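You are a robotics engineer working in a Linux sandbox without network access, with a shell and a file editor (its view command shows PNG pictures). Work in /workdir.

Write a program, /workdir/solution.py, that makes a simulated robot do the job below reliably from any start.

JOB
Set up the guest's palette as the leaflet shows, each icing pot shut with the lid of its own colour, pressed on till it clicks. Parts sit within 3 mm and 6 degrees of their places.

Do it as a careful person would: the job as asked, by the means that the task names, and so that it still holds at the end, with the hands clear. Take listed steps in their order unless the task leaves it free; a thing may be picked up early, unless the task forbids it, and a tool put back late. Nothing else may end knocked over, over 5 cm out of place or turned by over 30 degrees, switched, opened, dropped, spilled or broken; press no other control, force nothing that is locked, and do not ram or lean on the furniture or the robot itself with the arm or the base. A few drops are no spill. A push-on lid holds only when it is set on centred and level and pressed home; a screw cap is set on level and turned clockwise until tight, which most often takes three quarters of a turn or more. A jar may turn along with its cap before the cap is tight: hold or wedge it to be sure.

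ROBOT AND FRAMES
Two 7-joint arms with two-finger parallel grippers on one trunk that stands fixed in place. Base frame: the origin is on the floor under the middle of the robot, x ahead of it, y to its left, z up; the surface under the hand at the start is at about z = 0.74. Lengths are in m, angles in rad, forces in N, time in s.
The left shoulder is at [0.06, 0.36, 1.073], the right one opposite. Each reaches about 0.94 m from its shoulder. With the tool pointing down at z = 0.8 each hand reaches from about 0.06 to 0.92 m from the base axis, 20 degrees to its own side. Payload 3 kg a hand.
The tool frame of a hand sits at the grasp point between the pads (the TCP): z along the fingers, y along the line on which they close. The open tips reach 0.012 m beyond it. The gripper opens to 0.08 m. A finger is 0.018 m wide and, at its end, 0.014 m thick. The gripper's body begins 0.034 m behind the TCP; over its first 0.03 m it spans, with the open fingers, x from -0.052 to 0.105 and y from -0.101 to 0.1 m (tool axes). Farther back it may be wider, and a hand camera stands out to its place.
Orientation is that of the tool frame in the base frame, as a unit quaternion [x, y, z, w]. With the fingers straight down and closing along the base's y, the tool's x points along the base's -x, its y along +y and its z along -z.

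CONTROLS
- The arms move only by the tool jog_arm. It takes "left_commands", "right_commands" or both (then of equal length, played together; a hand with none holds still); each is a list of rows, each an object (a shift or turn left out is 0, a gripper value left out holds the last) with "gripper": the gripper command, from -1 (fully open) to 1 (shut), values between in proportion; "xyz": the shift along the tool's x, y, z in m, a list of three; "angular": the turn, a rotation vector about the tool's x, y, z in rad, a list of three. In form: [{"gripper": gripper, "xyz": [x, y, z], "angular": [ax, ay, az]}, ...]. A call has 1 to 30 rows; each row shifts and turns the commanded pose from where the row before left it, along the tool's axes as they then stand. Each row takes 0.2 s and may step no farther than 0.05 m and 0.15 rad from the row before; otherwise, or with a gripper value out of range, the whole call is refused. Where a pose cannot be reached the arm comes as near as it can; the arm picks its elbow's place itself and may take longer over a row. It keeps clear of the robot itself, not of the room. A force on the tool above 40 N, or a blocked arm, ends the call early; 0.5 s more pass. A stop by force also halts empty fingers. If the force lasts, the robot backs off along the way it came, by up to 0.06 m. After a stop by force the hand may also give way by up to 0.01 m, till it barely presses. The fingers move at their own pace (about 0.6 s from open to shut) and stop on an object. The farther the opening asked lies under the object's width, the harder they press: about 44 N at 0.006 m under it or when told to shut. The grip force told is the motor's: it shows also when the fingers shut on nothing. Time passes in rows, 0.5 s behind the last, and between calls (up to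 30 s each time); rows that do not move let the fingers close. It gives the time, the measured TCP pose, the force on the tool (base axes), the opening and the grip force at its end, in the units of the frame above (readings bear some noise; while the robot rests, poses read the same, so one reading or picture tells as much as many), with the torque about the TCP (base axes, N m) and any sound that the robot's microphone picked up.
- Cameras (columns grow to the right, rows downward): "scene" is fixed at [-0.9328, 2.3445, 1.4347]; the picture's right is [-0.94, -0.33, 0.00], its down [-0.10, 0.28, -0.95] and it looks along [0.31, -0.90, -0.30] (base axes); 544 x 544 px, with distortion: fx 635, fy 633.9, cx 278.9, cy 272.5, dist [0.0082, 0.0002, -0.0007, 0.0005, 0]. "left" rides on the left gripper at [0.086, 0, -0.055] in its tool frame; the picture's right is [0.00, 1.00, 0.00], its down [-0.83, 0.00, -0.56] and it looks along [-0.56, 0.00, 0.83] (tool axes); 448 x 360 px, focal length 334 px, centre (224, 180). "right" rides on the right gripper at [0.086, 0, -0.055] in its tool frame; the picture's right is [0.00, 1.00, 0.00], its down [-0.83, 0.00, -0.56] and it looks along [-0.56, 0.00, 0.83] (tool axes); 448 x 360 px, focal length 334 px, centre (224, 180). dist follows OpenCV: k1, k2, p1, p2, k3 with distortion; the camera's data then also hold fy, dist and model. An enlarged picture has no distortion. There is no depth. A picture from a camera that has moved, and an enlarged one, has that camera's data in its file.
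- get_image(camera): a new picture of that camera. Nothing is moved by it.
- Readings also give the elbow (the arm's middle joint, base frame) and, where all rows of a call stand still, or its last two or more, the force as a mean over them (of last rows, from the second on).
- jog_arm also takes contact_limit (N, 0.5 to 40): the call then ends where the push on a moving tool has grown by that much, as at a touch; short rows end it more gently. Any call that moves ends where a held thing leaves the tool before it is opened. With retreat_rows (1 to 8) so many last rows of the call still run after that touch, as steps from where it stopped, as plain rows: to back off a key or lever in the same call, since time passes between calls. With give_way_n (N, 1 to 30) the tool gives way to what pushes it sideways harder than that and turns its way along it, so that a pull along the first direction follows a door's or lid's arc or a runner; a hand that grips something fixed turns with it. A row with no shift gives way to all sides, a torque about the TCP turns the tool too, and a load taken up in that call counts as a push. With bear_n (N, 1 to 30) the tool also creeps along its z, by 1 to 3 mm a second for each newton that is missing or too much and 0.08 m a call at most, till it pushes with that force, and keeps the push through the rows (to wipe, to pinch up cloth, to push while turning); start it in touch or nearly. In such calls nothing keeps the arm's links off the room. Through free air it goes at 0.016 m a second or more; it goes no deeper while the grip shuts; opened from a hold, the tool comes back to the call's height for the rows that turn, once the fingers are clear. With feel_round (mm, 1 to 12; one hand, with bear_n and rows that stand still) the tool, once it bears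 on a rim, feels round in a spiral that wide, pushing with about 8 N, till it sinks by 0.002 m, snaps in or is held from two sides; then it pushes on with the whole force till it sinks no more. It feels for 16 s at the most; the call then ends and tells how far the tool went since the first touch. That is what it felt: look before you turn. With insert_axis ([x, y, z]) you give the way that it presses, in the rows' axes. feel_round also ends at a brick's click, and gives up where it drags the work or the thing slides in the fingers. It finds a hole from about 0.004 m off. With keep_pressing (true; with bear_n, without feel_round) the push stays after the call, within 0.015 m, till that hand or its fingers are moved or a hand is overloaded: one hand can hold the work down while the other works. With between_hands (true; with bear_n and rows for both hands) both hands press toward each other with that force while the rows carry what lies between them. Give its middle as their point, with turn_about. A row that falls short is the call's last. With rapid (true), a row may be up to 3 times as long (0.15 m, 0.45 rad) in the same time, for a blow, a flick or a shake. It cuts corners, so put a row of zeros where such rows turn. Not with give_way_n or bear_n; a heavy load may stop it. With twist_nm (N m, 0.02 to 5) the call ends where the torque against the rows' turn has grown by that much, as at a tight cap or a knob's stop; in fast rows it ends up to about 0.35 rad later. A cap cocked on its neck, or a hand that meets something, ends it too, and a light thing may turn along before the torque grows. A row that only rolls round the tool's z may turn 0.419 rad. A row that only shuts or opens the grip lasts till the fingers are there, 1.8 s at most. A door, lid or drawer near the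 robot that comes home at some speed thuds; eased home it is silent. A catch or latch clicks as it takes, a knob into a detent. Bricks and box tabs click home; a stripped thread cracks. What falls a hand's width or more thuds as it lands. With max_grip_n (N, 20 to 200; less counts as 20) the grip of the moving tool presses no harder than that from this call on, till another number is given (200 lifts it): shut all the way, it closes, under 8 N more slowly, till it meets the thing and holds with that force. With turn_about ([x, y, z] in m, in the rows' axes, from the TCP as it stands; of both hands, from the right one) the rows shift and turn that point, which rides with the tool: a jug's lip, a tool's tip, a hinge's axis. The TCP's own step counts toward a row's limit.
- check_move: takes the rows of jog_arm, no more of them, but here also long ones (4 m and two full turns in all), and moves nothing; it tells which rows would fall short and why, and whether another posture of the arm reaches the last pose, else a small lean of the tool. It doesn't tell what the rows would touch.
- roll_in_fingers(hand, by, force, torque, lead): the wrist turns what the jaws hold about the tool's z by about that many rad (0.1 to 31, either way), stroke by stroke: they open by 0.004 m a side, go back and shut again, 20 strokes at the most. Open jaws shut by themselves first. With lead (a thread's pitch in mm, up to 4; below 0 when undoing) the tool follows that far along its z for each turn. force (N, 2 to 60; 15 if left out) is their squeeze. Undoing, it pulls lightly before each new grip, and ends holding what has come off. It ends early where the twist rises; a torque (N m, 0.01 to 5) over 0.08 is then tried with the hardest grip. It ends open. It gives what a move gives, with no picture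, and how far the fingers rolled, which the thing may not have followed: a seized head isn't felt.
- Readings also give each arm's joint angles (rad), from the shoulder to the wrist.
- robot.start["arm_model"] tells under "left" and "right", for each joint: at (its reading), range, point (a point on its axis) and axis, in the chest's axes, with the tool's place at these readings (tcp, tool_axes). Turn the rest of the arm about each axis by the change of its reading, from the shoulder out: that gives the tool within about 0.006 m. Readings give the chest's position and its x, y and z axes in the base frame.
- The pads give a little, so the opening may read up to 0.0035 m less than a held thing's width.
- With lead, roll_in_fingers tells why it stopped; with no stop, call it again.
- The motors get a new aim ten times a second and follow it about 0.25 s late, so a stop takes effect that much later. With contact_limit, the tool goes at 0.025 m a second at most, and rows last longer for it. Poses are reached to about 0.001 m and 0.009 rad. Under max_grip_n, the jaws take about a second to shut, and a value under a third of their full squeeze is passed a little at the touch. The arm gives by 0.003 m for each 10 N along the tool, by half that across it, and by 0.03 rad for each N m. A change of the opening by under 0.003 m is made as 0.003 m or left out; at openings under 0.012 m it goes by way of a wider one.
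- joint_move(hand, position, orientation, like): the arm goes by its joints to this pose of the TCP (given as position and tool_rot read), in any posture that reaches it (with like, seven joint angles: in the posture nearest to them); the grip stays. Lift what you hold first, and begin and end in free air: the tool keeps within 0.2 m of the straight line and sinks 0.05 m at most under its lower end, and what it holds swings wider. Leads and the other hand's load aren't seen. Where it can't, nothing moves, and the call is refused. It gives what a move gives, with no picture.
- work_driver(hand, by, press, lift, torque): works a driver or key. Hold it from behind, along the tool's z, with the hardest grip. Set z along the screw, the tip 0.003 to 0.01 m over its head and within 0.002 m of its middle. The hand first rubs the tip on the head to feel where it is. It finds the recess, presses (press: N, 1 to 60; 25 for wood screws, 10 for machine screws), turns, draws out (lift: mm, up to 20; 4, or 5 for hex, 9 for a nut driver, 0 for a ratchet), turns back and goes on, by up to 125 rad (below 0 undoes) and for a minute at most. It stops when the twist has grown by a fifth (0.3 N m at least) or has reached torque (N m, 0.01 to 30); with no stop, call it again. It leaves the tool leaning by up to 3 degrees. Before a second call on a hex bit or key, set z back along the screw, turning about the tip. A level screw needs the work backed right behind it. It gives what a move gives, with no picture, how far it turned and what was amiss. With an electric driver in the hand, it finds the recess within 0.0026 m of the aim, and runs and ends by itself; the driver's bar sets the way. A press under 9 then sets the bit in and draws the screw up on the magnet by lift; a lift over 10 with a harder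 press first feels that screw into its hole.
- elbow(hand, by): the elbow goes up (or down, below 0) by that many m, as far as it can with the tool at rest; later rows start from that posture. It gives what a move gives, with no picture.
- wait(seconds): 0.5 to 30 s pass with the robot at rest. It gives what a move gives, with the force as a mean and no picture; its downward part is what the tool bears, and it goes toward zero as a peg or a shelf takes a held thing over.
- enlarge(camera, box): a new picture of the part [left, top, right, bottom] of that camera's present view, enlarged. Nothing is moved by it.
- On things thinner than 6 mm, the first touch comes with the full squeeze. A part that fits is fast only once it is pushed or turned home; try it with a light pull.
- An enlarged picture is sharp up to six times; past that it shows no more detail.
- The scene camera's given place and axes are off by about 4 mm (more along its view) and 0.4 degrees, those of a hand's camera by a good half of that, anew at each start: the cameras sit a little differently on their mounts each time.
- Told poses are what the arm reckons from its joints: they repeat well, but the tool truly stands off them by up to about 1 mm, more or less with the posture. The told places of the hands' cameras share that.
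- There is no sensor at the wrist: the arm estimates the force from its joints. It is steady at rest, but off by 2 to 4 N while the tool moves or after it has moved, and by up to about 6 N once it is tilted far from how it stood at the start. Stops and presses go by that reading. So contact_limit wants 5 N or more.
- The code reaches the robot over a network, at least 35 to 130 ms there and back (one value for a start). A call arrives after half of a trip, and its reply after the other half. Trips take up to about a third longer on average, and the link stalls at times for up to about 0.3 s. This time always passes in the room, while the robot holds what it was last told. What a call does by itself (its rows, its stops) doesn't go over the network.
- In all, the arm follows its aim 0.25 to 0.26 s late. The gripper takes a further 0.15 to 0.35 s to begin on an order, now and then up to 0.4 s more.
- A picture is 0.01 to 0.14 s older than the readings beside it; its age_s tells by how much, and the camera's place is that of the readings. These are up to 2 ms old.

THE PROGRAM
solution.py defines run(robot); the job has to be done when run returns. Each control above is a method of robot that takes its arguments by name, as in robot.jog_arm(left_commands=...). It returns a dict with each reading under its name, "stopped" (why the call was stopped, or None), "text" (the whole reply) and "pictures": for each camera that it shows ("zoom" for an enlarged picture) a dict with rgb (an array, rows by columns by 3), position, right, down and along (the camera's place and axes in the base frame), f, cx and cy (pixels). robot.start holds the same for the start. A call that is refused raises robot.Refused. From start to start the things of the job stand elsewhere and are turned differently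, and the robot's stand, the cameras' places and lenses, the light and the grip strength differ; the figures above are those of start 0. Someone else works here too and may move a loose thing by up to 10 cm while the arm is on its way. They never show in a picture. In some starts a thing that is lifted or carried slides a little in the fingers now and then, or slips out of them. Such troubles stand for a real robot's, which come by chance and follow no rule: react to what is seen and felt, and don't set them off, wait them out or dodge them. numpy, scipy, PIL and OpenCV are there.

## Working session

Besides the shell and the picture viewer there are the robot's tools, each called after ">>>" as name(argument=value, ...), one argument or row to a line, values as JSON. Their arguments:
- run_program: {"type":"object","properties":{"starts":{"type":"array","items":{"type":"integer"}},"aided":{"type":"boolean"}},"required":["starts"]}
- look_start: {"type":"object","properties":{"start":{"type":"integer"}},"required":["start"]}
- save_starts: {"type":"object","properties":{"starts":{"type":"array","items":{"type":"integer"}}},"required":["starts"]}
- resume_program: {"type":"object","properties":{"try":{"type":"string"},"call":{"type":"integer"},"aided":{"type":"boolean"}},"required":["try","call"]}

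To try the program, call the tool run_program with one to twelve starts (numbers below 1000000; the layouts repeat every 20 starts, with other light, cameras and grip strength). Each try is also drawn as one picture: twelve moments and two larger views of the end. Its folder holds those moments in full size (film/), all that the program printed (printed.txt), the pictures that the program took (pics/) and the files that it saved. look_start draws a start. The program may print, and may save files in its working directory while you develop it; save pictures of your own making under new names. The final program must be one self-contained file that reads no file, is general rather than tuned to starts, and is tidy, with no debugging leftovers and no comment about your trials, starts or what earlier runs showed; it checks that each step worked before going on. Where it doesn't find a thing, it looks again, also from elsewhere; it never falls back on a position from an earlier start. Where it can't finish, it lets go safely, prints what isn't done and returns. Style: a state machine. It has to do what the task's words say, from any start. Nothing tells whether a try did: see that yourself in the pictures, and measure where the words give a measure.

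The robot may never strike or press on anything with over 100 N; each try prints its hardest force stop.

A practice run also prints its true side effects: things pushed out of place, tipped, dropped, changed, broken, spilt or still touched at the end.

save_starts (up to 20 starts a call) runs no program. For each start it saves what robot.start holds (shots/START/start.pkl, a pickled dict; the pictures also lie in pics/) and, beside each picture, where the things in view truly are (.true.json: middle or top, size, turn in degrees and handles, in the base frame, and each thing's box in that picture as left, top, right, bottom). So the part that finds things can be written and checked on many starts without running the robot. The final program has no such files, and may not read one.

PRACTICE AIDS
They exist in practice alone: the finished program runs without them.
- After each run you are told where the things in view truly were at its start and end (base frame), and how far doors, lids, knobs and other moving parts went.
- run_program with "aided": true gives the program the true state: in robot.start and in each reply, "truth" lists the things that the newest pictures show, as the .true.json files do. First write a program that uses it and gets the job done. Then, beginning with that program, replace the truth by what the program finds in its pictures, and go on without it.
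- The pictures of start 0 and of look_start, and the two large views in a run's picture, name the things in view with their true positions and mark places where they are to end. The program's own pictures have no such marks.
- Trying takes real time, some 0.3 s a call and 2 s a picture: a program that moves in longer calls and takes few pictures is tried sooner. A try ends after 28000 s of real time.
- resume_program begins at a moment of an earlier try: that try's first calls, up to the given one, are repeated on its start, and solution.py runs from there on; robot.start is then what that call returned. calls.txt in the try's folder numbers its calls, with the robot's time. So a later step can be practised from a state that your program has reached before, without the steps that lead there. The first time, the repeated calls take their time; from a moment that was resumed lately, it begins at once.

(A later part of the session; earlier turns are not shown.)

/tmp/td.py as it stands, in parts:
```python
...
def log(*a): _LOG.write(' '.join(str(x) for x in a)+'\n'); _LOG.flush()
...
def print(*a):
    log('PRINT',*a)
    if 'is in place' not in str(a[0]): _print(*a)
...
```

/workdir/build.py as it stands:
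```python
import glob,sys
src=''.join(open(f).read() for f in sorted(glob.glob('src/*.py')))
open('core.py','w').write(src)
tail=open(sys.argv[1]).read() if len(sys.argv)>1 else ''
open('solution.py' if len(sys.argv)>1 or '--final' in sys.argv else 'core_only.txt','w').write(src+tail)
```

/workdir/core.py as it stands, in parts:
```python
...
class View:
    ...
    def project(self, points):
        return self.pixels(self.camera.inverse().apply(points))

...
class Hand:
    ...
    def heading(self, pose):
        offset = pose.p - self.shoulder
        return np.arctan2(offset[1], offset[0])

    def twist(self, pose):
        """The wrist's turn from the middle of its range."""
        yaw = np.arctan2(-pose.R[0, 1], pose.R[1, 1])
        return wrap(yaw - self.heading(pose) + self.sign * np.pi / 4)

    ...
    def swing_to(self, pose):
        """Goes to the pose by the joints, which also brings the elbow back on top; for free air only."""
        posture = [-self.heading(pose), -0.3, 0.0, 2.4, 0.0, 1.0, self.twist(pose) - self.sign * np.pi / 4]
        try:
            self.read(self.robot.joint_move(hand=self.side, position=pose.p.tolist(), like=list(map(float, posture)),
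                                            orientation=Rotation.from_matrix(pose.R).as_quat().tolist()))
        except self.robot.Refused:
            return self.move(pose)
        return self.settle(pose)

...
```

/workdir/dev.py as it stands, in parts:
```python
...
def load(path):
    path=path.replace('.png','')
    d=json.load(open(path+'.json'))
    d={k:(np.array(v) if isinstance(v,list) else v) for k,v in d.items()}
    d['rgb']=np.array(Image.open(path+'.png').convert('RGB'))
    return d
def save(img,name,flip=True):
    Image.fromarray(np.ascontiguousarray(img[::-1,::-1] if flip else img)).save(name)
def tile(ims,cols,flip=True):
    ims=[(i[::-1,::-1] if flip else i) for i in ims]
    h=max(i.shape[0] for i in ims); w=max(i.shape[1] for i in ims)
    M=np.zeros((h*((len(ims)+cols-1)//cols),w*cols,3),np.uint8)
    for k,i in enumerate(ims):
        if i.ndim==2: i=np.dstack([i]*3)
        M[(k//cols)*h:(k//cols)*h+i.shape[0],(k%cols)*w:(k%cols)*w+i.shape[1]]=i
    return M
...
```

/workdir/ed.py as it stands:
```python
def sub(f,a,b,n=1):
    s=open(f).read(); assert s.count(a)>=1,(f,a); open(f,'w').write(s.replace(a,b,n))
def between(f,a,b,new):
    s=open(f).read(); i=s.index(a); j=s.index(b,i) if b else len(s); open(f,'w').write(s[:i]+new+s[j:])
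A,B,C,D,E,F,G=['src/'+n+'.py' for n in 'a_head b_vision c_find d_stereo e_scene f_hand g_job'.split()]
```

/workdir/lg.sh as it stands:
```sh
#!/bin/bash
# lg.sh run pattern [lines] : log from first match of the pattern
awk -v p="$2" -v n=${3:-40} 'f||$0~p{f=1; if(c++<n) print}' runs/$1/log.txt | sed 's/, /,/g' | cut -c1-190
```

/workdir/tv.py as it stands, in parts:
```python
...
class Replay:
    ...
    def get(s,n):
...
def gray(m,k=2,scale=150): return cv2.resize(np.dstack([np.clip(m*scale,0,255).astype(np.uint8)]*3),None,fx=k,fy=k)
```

>>> run_program(
  starts=[12,13,15,16],
  aided=true,
)

```text
start 12: the program ran to its end; ended at 458 s after 265 calls; force stops 0; side effects: none; picture: runs/017_start12/film.png
truly, at the start (base frame, m): welled palette middle [0.488, 0.008, 0.757], turned -87.0 degrees; icing pot middle [0.316, 0.224, 0.757], turned 5.0 degrees; icing pot middle [0.303, 0.023, 0.757], turned 114.0 degrees; icing pot middle [0.576, 0.212, 0.757], turned 72.0 degrees; icing pot middle [0.315, 0.12, 0.757], turned -72.0 degrees; icing pot middle [0.503, 0.237, 0.757], turned 32.0 degrees; icing pot middle [0.427, 0.271, 0.757], turned 148.0 degrees; sprinkle shaker middle [0.357, 0.299, 0.77], turned 75.0 degrees; sprinkle shaker middle [0.576, 0.28, 0.77], turned -10.0 degrees; round brush middle [0.567, -0.211, 0.813], turned -104.0 degrees; flat brush middle [0.554, -0.262, 0.806], turned -104.0 degrees; pot lid middle [0.354, -0.274, 0.745], turned 83.0 degrees; pot lid middle [0.353, -0.341, 0.745], turned -87.0 degrees; pot lid middle [0.428, -0.211, 0.745], turned 94.0 degrees; pot lid middle [0.439, -0.348, 0.745], turned -98.0 degrees; gable biscuit middle [0.571, -0.46, 0.807], turned -90.0 degrees
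truly, at the end (base frame, m): welled palette middle [0.488, 0.008, 0.757], turned -87.0 degrees; icing pot middle [0.377, 0.119, 0.757], turned -4.0 degrees; icing pot middle [0.303, 0.023, 0.757], turned 114.0 degrees; icing pot middle [0.515, 0.016, 0.763], turned -7.0 degrees; icing pot middle [0.315, 0.12, 0.757], turned -72.0 degrees; icing pot middle [0.503, 0.237, 0.757], turned 32.0 degrees; icing pot middle [0.427, 0.271, 0.757], turned 148.0 degrees; sprinkle shaker middle [0.533, 0.054, 0.758], turned -102.0 degrees; sprinkle shaker middle [0.524, 0.1, 0.758], turned 46.0 degrees; round brush middle [0.536, -0.023, 0.761], turned -25.0 degrees; flat brush middle [0.484, -0.015, 0.76], turned 177.0 degrees; pot lid middle [0.354, -0.274, 0.745], turned 83.0 degrees; pot lid middle [0.451, -0.21, 0.753], turned -89.0 degrees; pot lid middle [0.428, -0.211, 0.745], turned 94.0 degrees; pot lid middle [0.313, -0.134, 0.745], turned 7.0 degrees; pot lid middle [0.439, -0.348, 0.745], turned -98.0 degrees
('pot', np.str_('yellow')) [407.8, 137.8] ([0.377, 0.119, 0.757], 0)
('shaker', 'white') [508.5, 113.3] ([0.524, 0.099, 0.759], 88)
('lid', np.str_('teal')) [401.2, 15.5] ([0.384, 0.007, 0.756], 20)
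('shaker', 'black') [490.6, 6.3] ([0.526, 0.035, 0.758], 84)
('pot', np.str_('green')) [525.7, -4.7] ([0.533, 0.013, 0.764], 90)
('lid', np.str_('pink')) [455.8, -202.7] ([0.451, -0.21, 0.753], 20)
('brush', 'red') [500.5, -64.2] ([0.484, -0.015, 0.76], 100)
('brush', 'blue') [505.1, -90.1] ([0.536, -0.023, 0.761], 80)

start 13: the program ran to its end; ended at 486 s after 273 calls; force stops 0; side effects: none; picture: runs/017_start13/film.png
truly, at the start (base frame, m): welled palette middle [0.47, -0.095, 0.757], turned -90.0 degrees; icing pot middle [0.375, 0.132, 0.757], turned -82.0 degrees; icing pot middle [0.685, 0.179, 0.757], turned 42.0 degrees; icing pot middle [0.538, 0.102, 0.757], turned -84.0 degrees; icing pot middle [0.298, 0.094, 0.757], turned -62.0 degrees; icing pot middle [0.657, -0.084, 0.757], turned 89.0 degrees; icing pot middle [0.272, -0.115, 0.757], turned 143.0 degrees; sprinkle shaker middle [0.658, 0.062, 0.77], turned 109.0 degrees; sprinkle shaker middle [0.477, 0.135, 0.77], turned -128.0 degrees; round brush middle [0.616, -0.298, 0.813], turned -101.0 degrees; flat brush middle [0.607, -0.35, 0.806], turned -101.0 degrees; pot lid middle [0.31, -0.298, 0.745], turned -56.0 degrees; pot lid middle [0.31, -0.21, 0.745], turned -115.0 degrees; pot lid middle [0.3, -0.382, 0.745], turned -111.0 degrees; pot lid middle [0.504, -0.378, 0.745], turned 114.0 degrees; pot lid middle [0.386, -0.291, 0.745], turned 13.0 degrees
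truly, at the end (base frame, m): welled palette middle [0.47, -0.095, 0.757], turned -90.0 degrees; icing pot middle [0.375, 0.132, 0.757], turned -82.0 degrees; icing pot middle [0.685, 0.179, 0.757], turned 42.0 degrees; icing pot middle [0.504, -0.069, 0.762], turned 40.0 degrees; icing pot middle [0.298, 0.094, 0.757], turned -62.0 degrees; icing pot middle [0.657, -0.084, 0.757], turned 89.0 degrees; icing pot middle [0.321, -0.112, 0.757], turned 138.0 degrees; sprinkle shaker middle [0.494, 0.033, 0.755], turned 115.0 degrees; sprinkle shaker middle [0.494, 0.09, 0.755], turned 34.0 degrees; round brush middle [0.423, -0.037, 0.812], turned -102.0 degrees; flat brush middle [0.437, -0.07, 0.755], turned -37.0 degrees; pot lid middle [0.437, -0.193, 0.758], turned -54.0 degrees; pot lid middle [0.31, -0.21, 0.745], turned -115.0 degrees; pot lid middle [0.3, -0.382, 0.745], turned -111.0 degrees; pot lid middle [0.426, -0.27, 0.751], turned 111.0 degrees; pot lid middle [0.385, -0.292, 0.745], turned 13.0 degrees
('pot', np.str_('teal')) [352.0, -86.8] ([0.321, -0.112, 0.757], 0)
('shaker', 'white') [460.8, 38.4] ([0.494, 0.09, 0.755], 89)
('lid', np.str_('purple')) [450.9, -261.5] ([0.426, -0.27, 0.751], 14)
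('shaker', 'black') [521.4, -94.9] ([0.509, -0.053, 0.758], 84)
('pot', np.str_('green')) [499.6, -97.5] ([0.504, -0.07, 0.762], 98)
('lid', np.str_('yellow')) [452.6, -193.4] ([0.437, -0.193, 0.758], 24)
('brush', 'red') [503.9, -128.0] ([0.437, -0.07, 0.755], 97)
('brush', 'blue') [421.6, -37.4] ([0.423, -0.037, 0.812], 0)

start 15: the program ran to its end; ended at 412 s after 231 calls; force stops 0; side effects: none; picture: runs/017_start15/film.png
truly, at the start (base frame, m): welled palette middle [0.52, 0.005, 0.757], turned -90.0 degrees; icing pot middle [0.379, 0.199, 0.757], turned -70.0 degrees; icing pot middle [0.349, 0.089, 0.757], turned -97.0 degrees; icing pot middle [0.677, 0.121, 0.757], turned 147.0 degrees; icing pot middle [0.399, 0.285, 0.757], turned -104.0 degrees; icing pot middle [0.495, 0.244, 0.757], turned 157.0 degrees; icing pot middle [0.582, 0.275, 0.757], turned 79.0 degrees; sprinkle shaker middle [0.58, 0.215, 0.77], turned -9.0 degrees; sprinkle shaker middle [0.662, 0.204, 0.77], turned -166.0 degrees; round brush middle [0.637, -0.192, 0.813], turned -83.0 degrees; flat brush middle [0.643, -0.243, 0.806], turned -83.0 degrees; pot lid middle [0.414, -0.3, 0.745], turned 108.0 degrees; pot lid middle [0.509, -0.281, 0.745], turned -149.0 degrees; pot lid middle [0.73, -0.218, 0.745], turned -112.0 degrees; pot lid middle [0.365, -0.01, 0.745], turned 100.0 degrees; pot lid middle [0.4, -0.204, 0.745], turned 46.0 degrees
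truly, at the end (base frame, m): welled palette middle [0.52, 0.005, 0.757], turned -90.0 degrees; icing pot middle [0.345, 0.284, 0.757], turned -64.0 degrees; icing pot middle [0.567, -0.094, 0.771], turned -83.0 degrees; icing pot middle [0.677, 0.121, 0.757], turned 147.0 degrees; icing pot middle [0.399, 0.285, 0.757], turned -104.0 degrees; icing pot middle [0.495, 0.244, 0.757], turned 157.0 degrees; icing pot middle [0.582, 0.275, 0.757], turned 79.0 degrees; sprinkle shaker middle [0.589, 0.158, 0.755], turned -130.0 degrees; sprinkle shaker middle [0.584, 0.08, 0.759], turned -126.0 degrees; round brush middle [0.568, -0.084, 0.857], turned -79.0 degrees; flat brush middle [0.496, 0.095, 0.806], turned -83.0 degrees; pot lid middle [0.414, -0.3, 0.745], turned 108.0 degrees; pot lid middle [0.509, -0.281, 0.745], turned -149.0 degrees; pot lid middle [0.73, -0.218, 0.745], turned -112.0 degrees; pot lid middle [0.365, -0.01, 0.745], turned 100.0 degrees; pot lid middle [0.396, -0.063, 0.745], turned 45.0 degrees
('pot', np.str_('pink')) [562.9, -69.8] ([0.566, -0.094, 0.771], 0)
('shaker', 'white') [580.4, 105.0] ([0.588, 0.097, 0.759], 89)
('shaker', 'black') [565.2, 138.1] ([0.589, 0.158, 0.755], 89)
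The yellow pot is not between the fingers as it should be.
('lid', np.str_('orange')) [411.5, -95.4] ([0.396, -0.063, 0.745], 0)
('brush', 'red') [496.8, 95.3] ([0.496, 0.095, 0.806], 0)
('brush', 'blue') [566.1, -85.6] ([0.568, -0.084, 0.857], 0)

start 16: the program ran to its end; ended at 462 s after 267 calls; force stops 0; side effects: none; picture: runs/017_start16/film.png
truly, at the start (base frame, m): welled palette middle [0.641, -0.007, 0.757], turned -91.0 degrees; icing pot middle [0.597, 0.287, 0.757], turned -155.0 degrees; icing pot middle [0.487, 0.23, 0.757], turned 29.0 degrees; icing pot middle [0.665, 0.218, 0.757], turned 27.0 degrees; icing pot middle [0.431, 0.071, 0.757], turned -142.0 degrees; icing pot middle [0.789, 0.217, 0.757], turned -53.0 degrees; icing pot middle [0.892, 0.206, 0.757], turned -133.0 degrees; sprinkle shaker middle [0.459, 0.169, 0.77], turned -77.0 degrees; sprinkle shaker middle [0.575, 0.202, 0.77], turned 65.0 degrees; round brush middle [0.71, -0.215, 0.813], turned -91.0 degrees; flat brush middle [0.708, -0.267, 0.806], turned -91.0 degrees; pot lid middle [0.467, -0.254, 0.745], turned -41.0 degrees; pot lid middle [0.586, -0.222, 0.745], turned -95.0 degrees; pot lid middle [0.708, -0.342, 0.745], turned -26.0 degrees; pot lid middle [0.628, -0.344, 0.745], turned 75.0 degrees; pot lid middle [0.476, -0.01, 0.745], turned -90.0 degrees
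truly, at the end (base frame, m): welled palette middle [0.64, -0.007, 0.757], turned -90.0 degrees; icing pot middle [0.597, 0.287, 0.757], turned -155.0 degrees; icing pot middle [0.487, 0.23, 0.757], turned 29.0 degrees; icing pot middle [0.665, 0.218, 0.757], turned 27.0 degrees; icing pot middle [0.431, 0.071, 0.757], turned -142.0 degrees; icing pot middle [0.659, 0.103, 0.76], turned -89.0 degrees; icing pot middle [0.7, 0.191, 0.76], turned 113.0 degrees; sprinkle shaker middle [0.621, -0.051, 0.766], turned -61.0 degrees; sprinkle shaker middle [0.58, 0.105, 0.772], turned 57.0 degrees; round brush middle [0.617, -0.015, 0.812], turned -93.0 degrees; flat brush middle [0.633, 0.114, 0.751], turned 179.0 degrees; pot lid middle [0.467, -0.254, 0.745], turned -41.0 degrees; pot lid middle [0.586, -0.222, 0.745], turned -95.0 degrees; pot lid middle [0.62, -0.106, 0.76], turned -46.0 degrees; pot lid middle [0.583, -0.02, 0.762], turned 62.0 degrees; pot lid middle [0.476, -0.01, 0.745], turned -90.0 degrees
('pot', np.str_('orange')) [651.7, 106.2] ([0.663, 0.109, 0.76], 90)
('shaker', 'white') [589.7, 108.3] ([0.58, 0.105, 0.773], 54)
('lid', np.str_('purple')) [590.5, -8.0] ([0.583, -0.02, 0.762], 5)
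('shaker', 'black') [640.8, -35.8] ([0.621, -0.051, 0.766], 74)
('pot', np.str_('teal')) [687.2, 139.8] ([0.7, 0.191, 0.76], 90)
('lid', np.str_('green')) [649.8, -135.0] ([0.62, -0.106, 0.76], 0)
('brush', 'red') [627.1, 42.9] ([0.633, 0.114, 0.751], 90)
('brush', 'blue') [617.2, -15.4] ([0.617, -0.015, 0.812], 0)
```

```bash
cd /workdir; cat >> tv.py <<'E'
def drops(run):
    R=Replay(run); D=pickle.load(open(R.dir+'/drops.pkl','rb'))
    return R,[d for d in D if d['true']]
def crop(im,v,p,half=70,k=1):
    u,w=(v.project(np.array([p]))[0]*k).astype(int); im=np.pad(im,((half*k,)*2,(half*k,)*2,(0,0)),mode='constant')
    u=np.clip(u,0,im.shape[1]-2*half*k); w=np.clip(w,0,im.shape[0]-2*half*k)
    return im[w:w+2*half*k,u:u+2*half*k]
E
python - <<'E'
from tv import *
ims=[]
for run in ('017_start12','017_start13','017_start16'):
    R,D=drops(run)
    for d in D:
        if d['true']['tilt']==0: continue
        for n in d['near'][:2]:
            v,sc,p=R.get(n); ims.append(cv2.resize(crop(v.rgb,v,d['true']['centre'],65),(210,210),interpolation=cv2.INTER_CUBIC))
save(tile(ims,8,False),'v/a.png',False)
E
grep -hE "SHORT|REFUSED|STOP.*force on the tool passed" runs/017_*/log.txt | cut -c1-200 | head; awk '{print $1,$2,$3,$4,$5,$6,$7,$8,$9,$10,$11,$12,$13}' runs/017_start12/joints.txt | sed -n '1,40p' | cut -c1-110 | awk 'NR%2==0'
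```

```text
  SHORT 124 right hand out of reach, approached as far as the arm can: row 17 (row 17: joint 1 at its end (1 is at the shoulder); short by 0.0 m and 0.14 rad)
  SHORT 126 right hand out of reach, approached as far as the arm can: row 3 (row 3: joint 1 at its end (1 is at the shoulder); short by 0.009 m and 0.0 rad)
  SHORT 127 right hand out of reach, approached as far as the arm can: row 1 (row 1: joint 1 at its end (1 is at the shoulder); short by 0.01 m and 0.0 rad)
  SHORT 129 right hand out of reach, approached as far as the arm can: row 1 (row 1: joint 1 at its end (1 is at the shoulder); short by 0.009 m and 0.0 rad)
  SHORT 131 right hand out of reach, approached as far as the arm can: row 1 (row 1: joint 1 at its end (1 is at the shoulder); short by 0.017 m and 0.0 rad)
  SHORT 133 right hand out of reach, approached as far as the arm can: row 1 (row 1: joint 1 at its end (1 is at the shoulder); short by 0.014 m and 0.0 rad)
  SHORT 135 right hand out of reach, approached as far as the arm can: row 2 (row 2: joint 1 at its end (1 is at the shoulder); short by 0.033 m and 0.0 rad)
  SHORT 137 right hand out of reach, approached as far as the arm can: row 1 (row 1: joint 1 at its end (1 is at the shoulder); short by 0.01 m and 0.0 rad)
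  SHORT 139 right hand out of reach, approached as far as the arm can: row 1 (row 1: joint 1 at its end (1 is at the shoulder); short by 0.009 m and 0.0 rad)
2 joint_move right [0.2802, -0.6001, 1.0998] [0.253, -1.154, -0.808, 2.601, -0.726, 1.546, -0.127]
4 joint_move left [0.5482, 0.0498, 1.092] [0.319, 0.382, 0.197, 1.473, 0.171, 1.731, 0.513]
7 joint_move left [0.4364, 0.1054, 1.092] [0.52, -0.023, -0.028, 2.007, 0.223, 1.606, 0.447]
10 joint_move left [0.4659, 0.246, 1.0922] [0.377, -0.087, -0.152, 2.073, 0.098, 1.641, 0.215]
13 joint_move left [0.63, 0.1756, 1.1224] [0.403, 0.155, -0.103, 1.728, 0.031, 1.307, 0.297]
17 jog_arm left [0.6097, 0.2154, 1.1222] [0.293, 0.058, -0.04, 1.855, 0.016, 1.276, 0.253]
21 jog_arm left [0.6043, 0.1408, 1.1216] [0.356, 0.115, 0.021, 1.782, 0.016, 1.29, 0.372]
23 jog_arm left [0.4645, 0.025, 0.9052] [0.497, 0.215, 0.166, 2.253, 0.141, 0.752, 0.977]
27 jog_arm left [0.4642, 0.0251, 0.9051] [0.342, 0.211, 0.377, 2.283, -0.347, 0.714, -1.143]
31 jog_arm left [0.4638, 0.025, 1.0803] [0.134, -0.168, 0.557, 2.246, 0.033, 0.901, -2.705]
33 jog_arm right [0.2799, -0.5999, 1.0998] [0.25, -1.152, -0.806, 2.601, -0.724, 1.546, -0.129]
36 jog_arm right [0.4375, -0.0903, 1.0903] [0.492, 0.002, 0.023, 1.983, 0.236, 1.597, 0.471]
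39 jog_arm right [0.4675, -0.2308, 1.0905] [0.353, -0.07, -0.101, 2.059, 0.112, 1.635, 0.236]
42 jog_arm right [0.6766, -0.1606, 1.1201] [0.361, 0.323, -0.063, 1.499, 0.033, 1.372, 0.295]
46 jog_arm right [0.6062, -0.196, 1.1208] [0.354, 0.065, -0.07, 1.847, 0.019, 1.278, 0.279]
49 joint_move right [0.4818, -0.3707, 1.1094] [-0.089, -0.29, 0.059, 2.25, 0.012, 1.375, -0.037]
53 jog_arm right [0.4617, -0.3305, 1.1088] [-0.047, -0.349, 0.103, 2.307, 0.044, 1.379, 0.033]
57 jog_arm right [0.4565, -0.4058, 1.1092] [-0.112, -0.358, 0.007, 2.316, -0.019, 1.379, -0.099]
59 jog_arm right [0.4658, -0.0114, 0.9052] [-1.178, -1.431, 1.52, 2.101, 1.466, 1.689, 0.269]
63 jog_arm right [0.4658, -0.0111, 0.9047] [-1.045, -1.419, 1.566, 2.143, 1.316, 1.407, -2.173]
```

View /workdir/v/a.png

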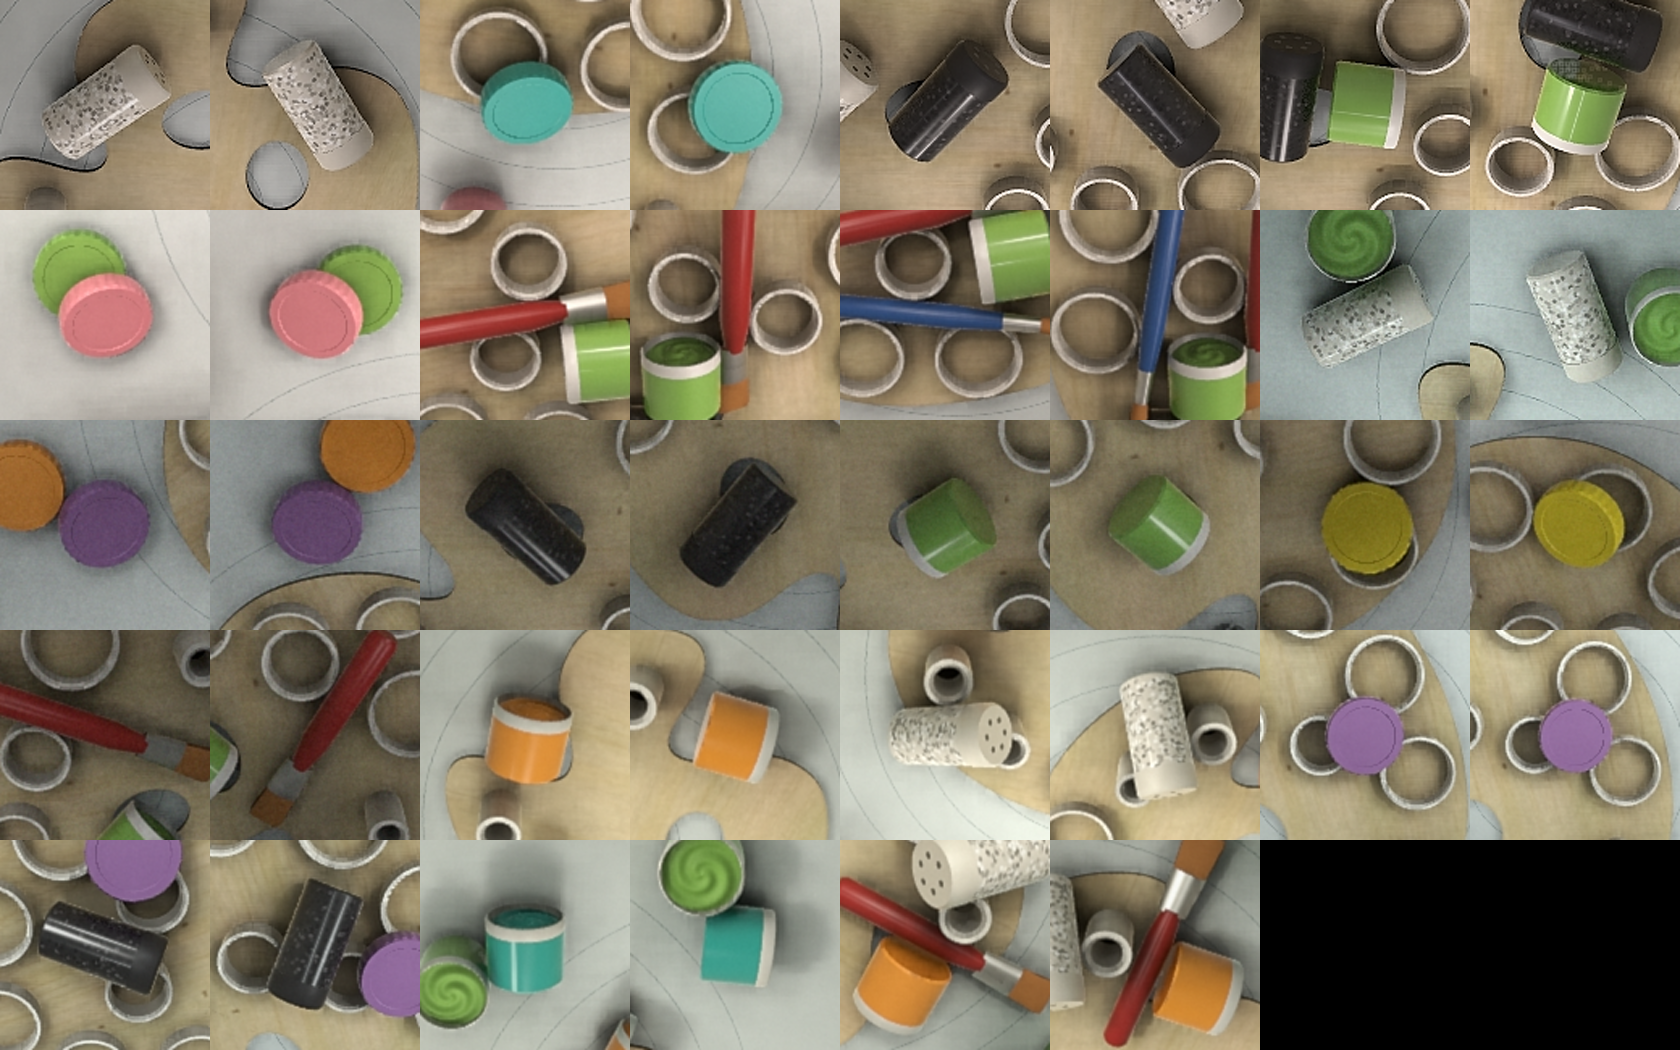

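```bash
cd /workdir; python - <<'E'
from ed import *
sub(F,"posture = [-self.heading(pose), -0.3, 0.0, 2.4, 0.0, 1.0, self.twist(pose) - self.sign * np.pi / 4]","posture = [-self.sign * self.heading(pose), -0.3, 0.0, 2.4, 0.0, 1.0, self.sign * self.twist(pose) - np.pi / 4]")
E
python - <<'E'
import pickle,glob,numpy as np
for f in sorted(glob.glob('runs/01[027]_start*/views.pkl')):
    V=pickle.load(open(f,'rb')); seen=set(); out=[]; first={}
    for n,d in V.items():
        T=d['truth']; T=T['things'] if isinstance(T,dict) else T
        if n<62:
            for t in T: first.setdefault(t['name'],[]).append(t['centre'])
            continue
        for t in T:
            c=np.array(t['centre']); nm=t['name']
            if nm not in first or c[2]>.83: continue
            if min(np.linalg.norm(c-np.array(first[nm]),axis=1))<.006: continue
            pal=d['pal'][0]
            if nm in('icing pot','pot lid','sprinkle shaker','flat brush','round brush'):
                if np.hypot(*(c-pal)[:2])<.14 or np.hypot(*(c-d['pose'][0])[:2])<.02 or '017' in f: continue
            key=(nm,*np.round(c[:2]/.02))
            if key not in seen: seen.add(key); out.append((n,nm,c.tolist(),round(min(np.linalg.norm(c-np.array(first[nm]),axis=1)),3),d['part']))
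    print(f.split('/')[1],[o for o in out if o[1] in('icing pot','pot lid','sprinkle shaker','flat brush','round brush','welled palette','brush block')][:4])
E
./lg.sh 017_start15 "plan yellow pot" 8
```

```text
010_start0 []
010_start1 []
010_start2 []
010_start3 [(325, 'welled palette', [0.591, -0.013, 0.757], np.float64(0.008), ('shaker', 'white'))]
010_start4 [(274, 'pot lid', [0.637, -0.283, 0.745], np.float64(0.036), ('lid', 'yellow'))]
010_start5 []
012_start10 [(283, 'sprinkle shaker', [0.678, 0.296, 0.77], np.float64(0.01), ('shaker', 'white'))]
012_start11 []
012_start12 [(273, 'pot lid', [0.282, -0.257, 0.745], np.float64(0.074), ('lid', 'teal'))]
012_start13 [(121, 'icing pot', [0.532, 0.083, 0.76], np.float64(0.02), ('pot', 'yellow'))]
012_start4 [(64, 'icing pot', [0.408, 0.205, 0.757], np.float64(0.04), ('pot', 'green'))]
012_start6 []
012_start7 []
012_start8 [(344, 'sprinkle shaker', [0.694, 0.167, 0.77], np.float64(0.007), ('shaker', 'white'))]
012_start9 []
017_start12 []
017_start13 []
017_start15 []
017_start16 []
[144 240s 262r] plan yellow pot left
  plan left cost 2.54 tilt 0 yaw -45 -45 at [378.4,199.2,740.0] spot None
[145 240s 263r] approach yellow pot left
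  seen err [-0.4,0.4,0.0] tilt 0.0/0
[147 246s 268r] grasp yellow pot left
PRINT The yellow pot is not between the fingers as it should be.
[152 255s 275r] plan orange lid left
  plan left cost 0.55 tilt 0 yaw -67 -67 at [399.7,-204.3,740.0] spot None
```

```bash
cd /workdir; python - <<'E'
from tv import *
ims=[]
def speck(v):
    L=np.log(v.light+10).astype(np.float32)
    h=np.abs(L-cv2.medianBlur(L,5))
    return cv2.medianBlur(cv2.blur(h,(3,3)),5)
for run in ('017_start12','017_start13','017_start15','017_start16'):
    R,D=drops(run)
    d=[d for d in D if d['key']==('shaker','black')][0]
    v,sc,p=R.get(d['wide'][1])
    ims+=[v.rgb,gray(speck(v),1,8000),gray(v.light,1,5)]
save(tile(ims,3,False),'v/a.png',False)
E
```

```text
(no output)
```

View /workdir/v/a.png

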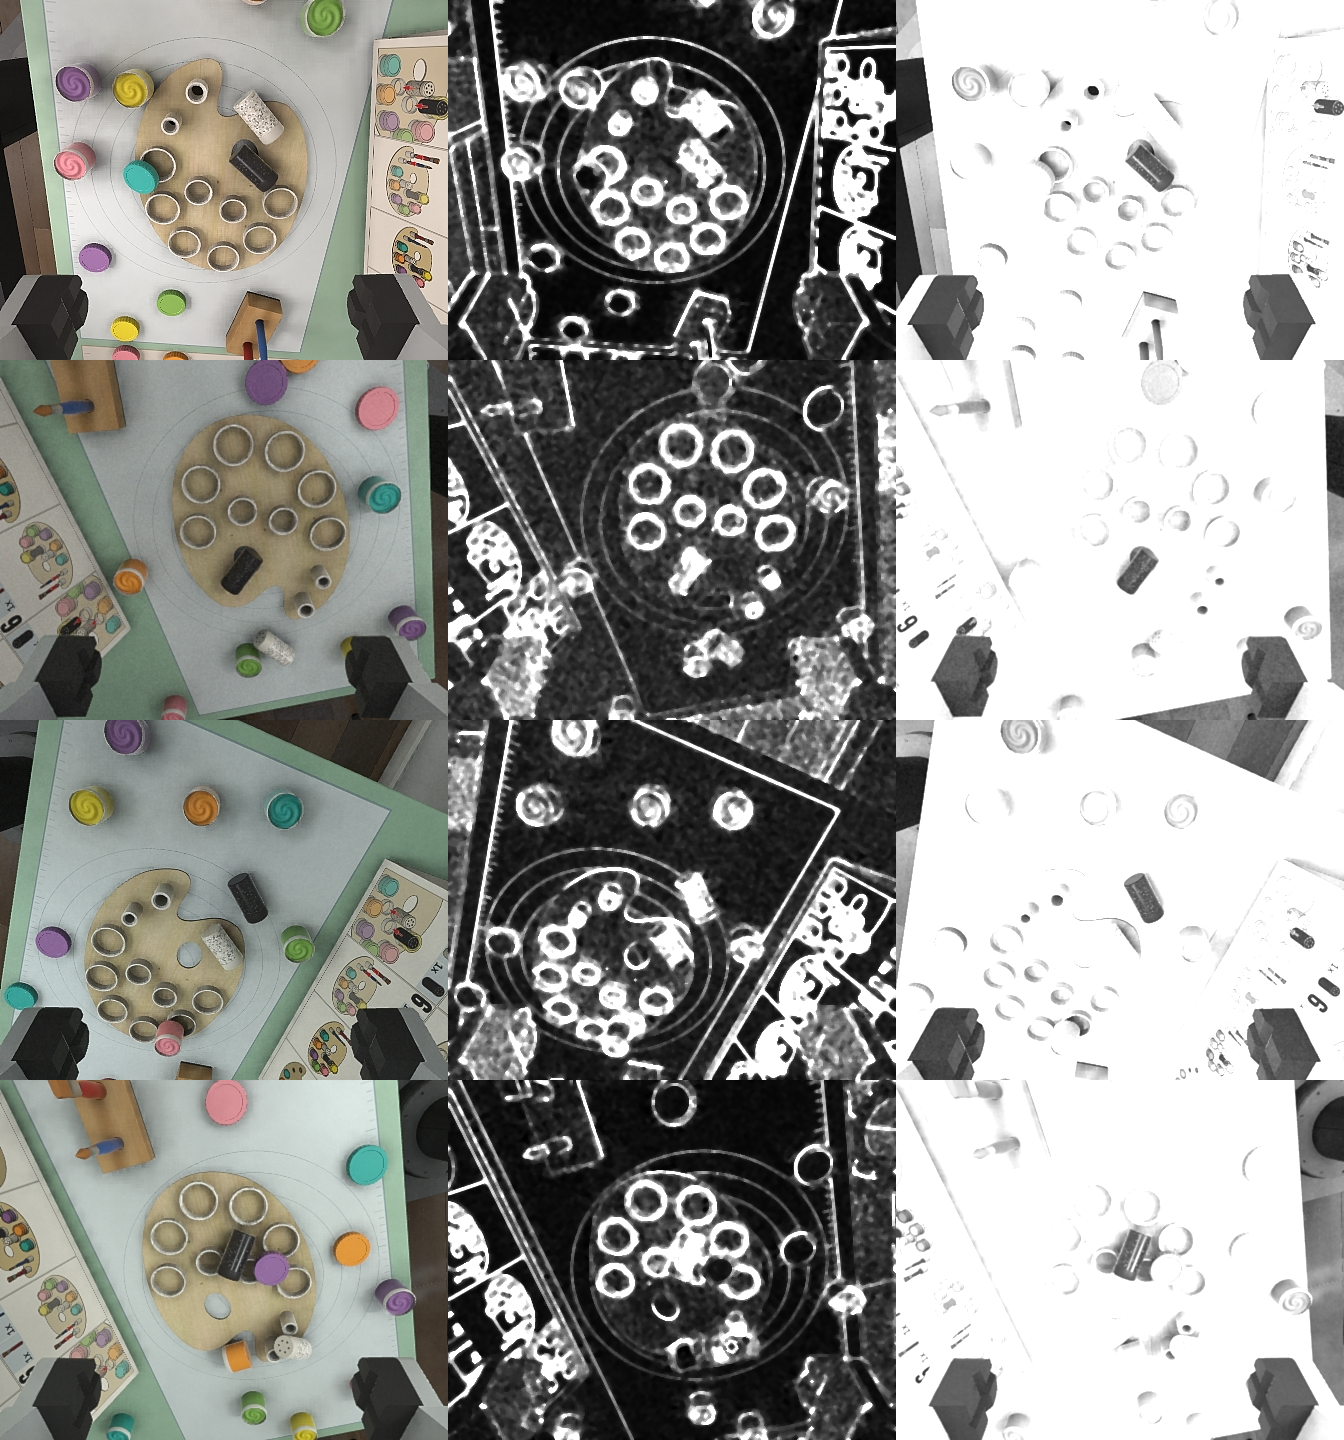

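```bash
cd /workdir; python - <<'E'
from tv import *
ims=[]
def speck(v):
    L=np.log(v.light+10).astype(np.float32)
    h=L-cv2.GaussianBlur(L,(0,0),1.5)
    gy,gx=np.gradient(h); B=lambda a:cv2.GaussianBlur(a,(0,0),1.5)
    a,b,c=B(gx*gx),B(gx*gy),B(gy*gy)
    low=np.sqrt(np.maximum((a+c)/2-np.hypot((a-c)/2,b),0))
    pale=(np.abs(v.tint)<12)&(v.light>45)
    return cv2.medianBlur((low*pale).astype(np.float32),5),low
for run in ('017_start12','017_start13','017_start15','017_start16'):
    R,D=drops(run)
    d=[d for d in D if d['key']==('shaker','white')][0]
    for n in (d['wide'][0],d['wide'][2],d['near'][0]):
        v,sc,p=R.get(n); s,low=speck(v); u=v.project(np.array([d['true']['centre']]))[0].astype(int)
        print(n,'%.4f %.4f'%(np.median(s[u[1]-6:u[1]+6,u[0]-6:u[0]+6]),np.median(low)),np.median(v.light[u[1]-6:u[1]+6,u[0]-6:u[0]+6]).round(),np.median(v.tint[u[1]-6:u[1]+6,u[0]-6:u[0]+6].real).round(),np.median(v.tint[u[1]-6:u[1]+6,u[0]-6:u[0]+6].imag).round())
        im=gray(s,1,40000); cv2.circle(im,tuple(u),30,(255,0,0)); ims.append(im)
save(tile(ims,3,False),'v/a.png',False)
E
```

```text
107 0.0417 0.0046 84.0 2.0 3.0
111 0.0460 0.0050 72.0 2.0 4.0
113 0.0431 0.0033 75.0 2.0 4.0
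109 0.0351 0.0060 85.0 2.0 3.0
113 0.0407 0.0067 70.0 2.0 4.0
115 0.0321 0.0042 64.0 1.0 5.0
105 0.0347 0.0057 84.0 1.0 3.0
109 0.0348 0.0065 71.0 2.0 4.0
111 0.0212 0.0040 76.0 2.0 5.0
103 0.0194 0.0028 82.0 2.0 4.0
107 0.0161 0.0031 64.0 2.0 6.0
109 0.0229 0.0024 65.0 2.0 4.0
```

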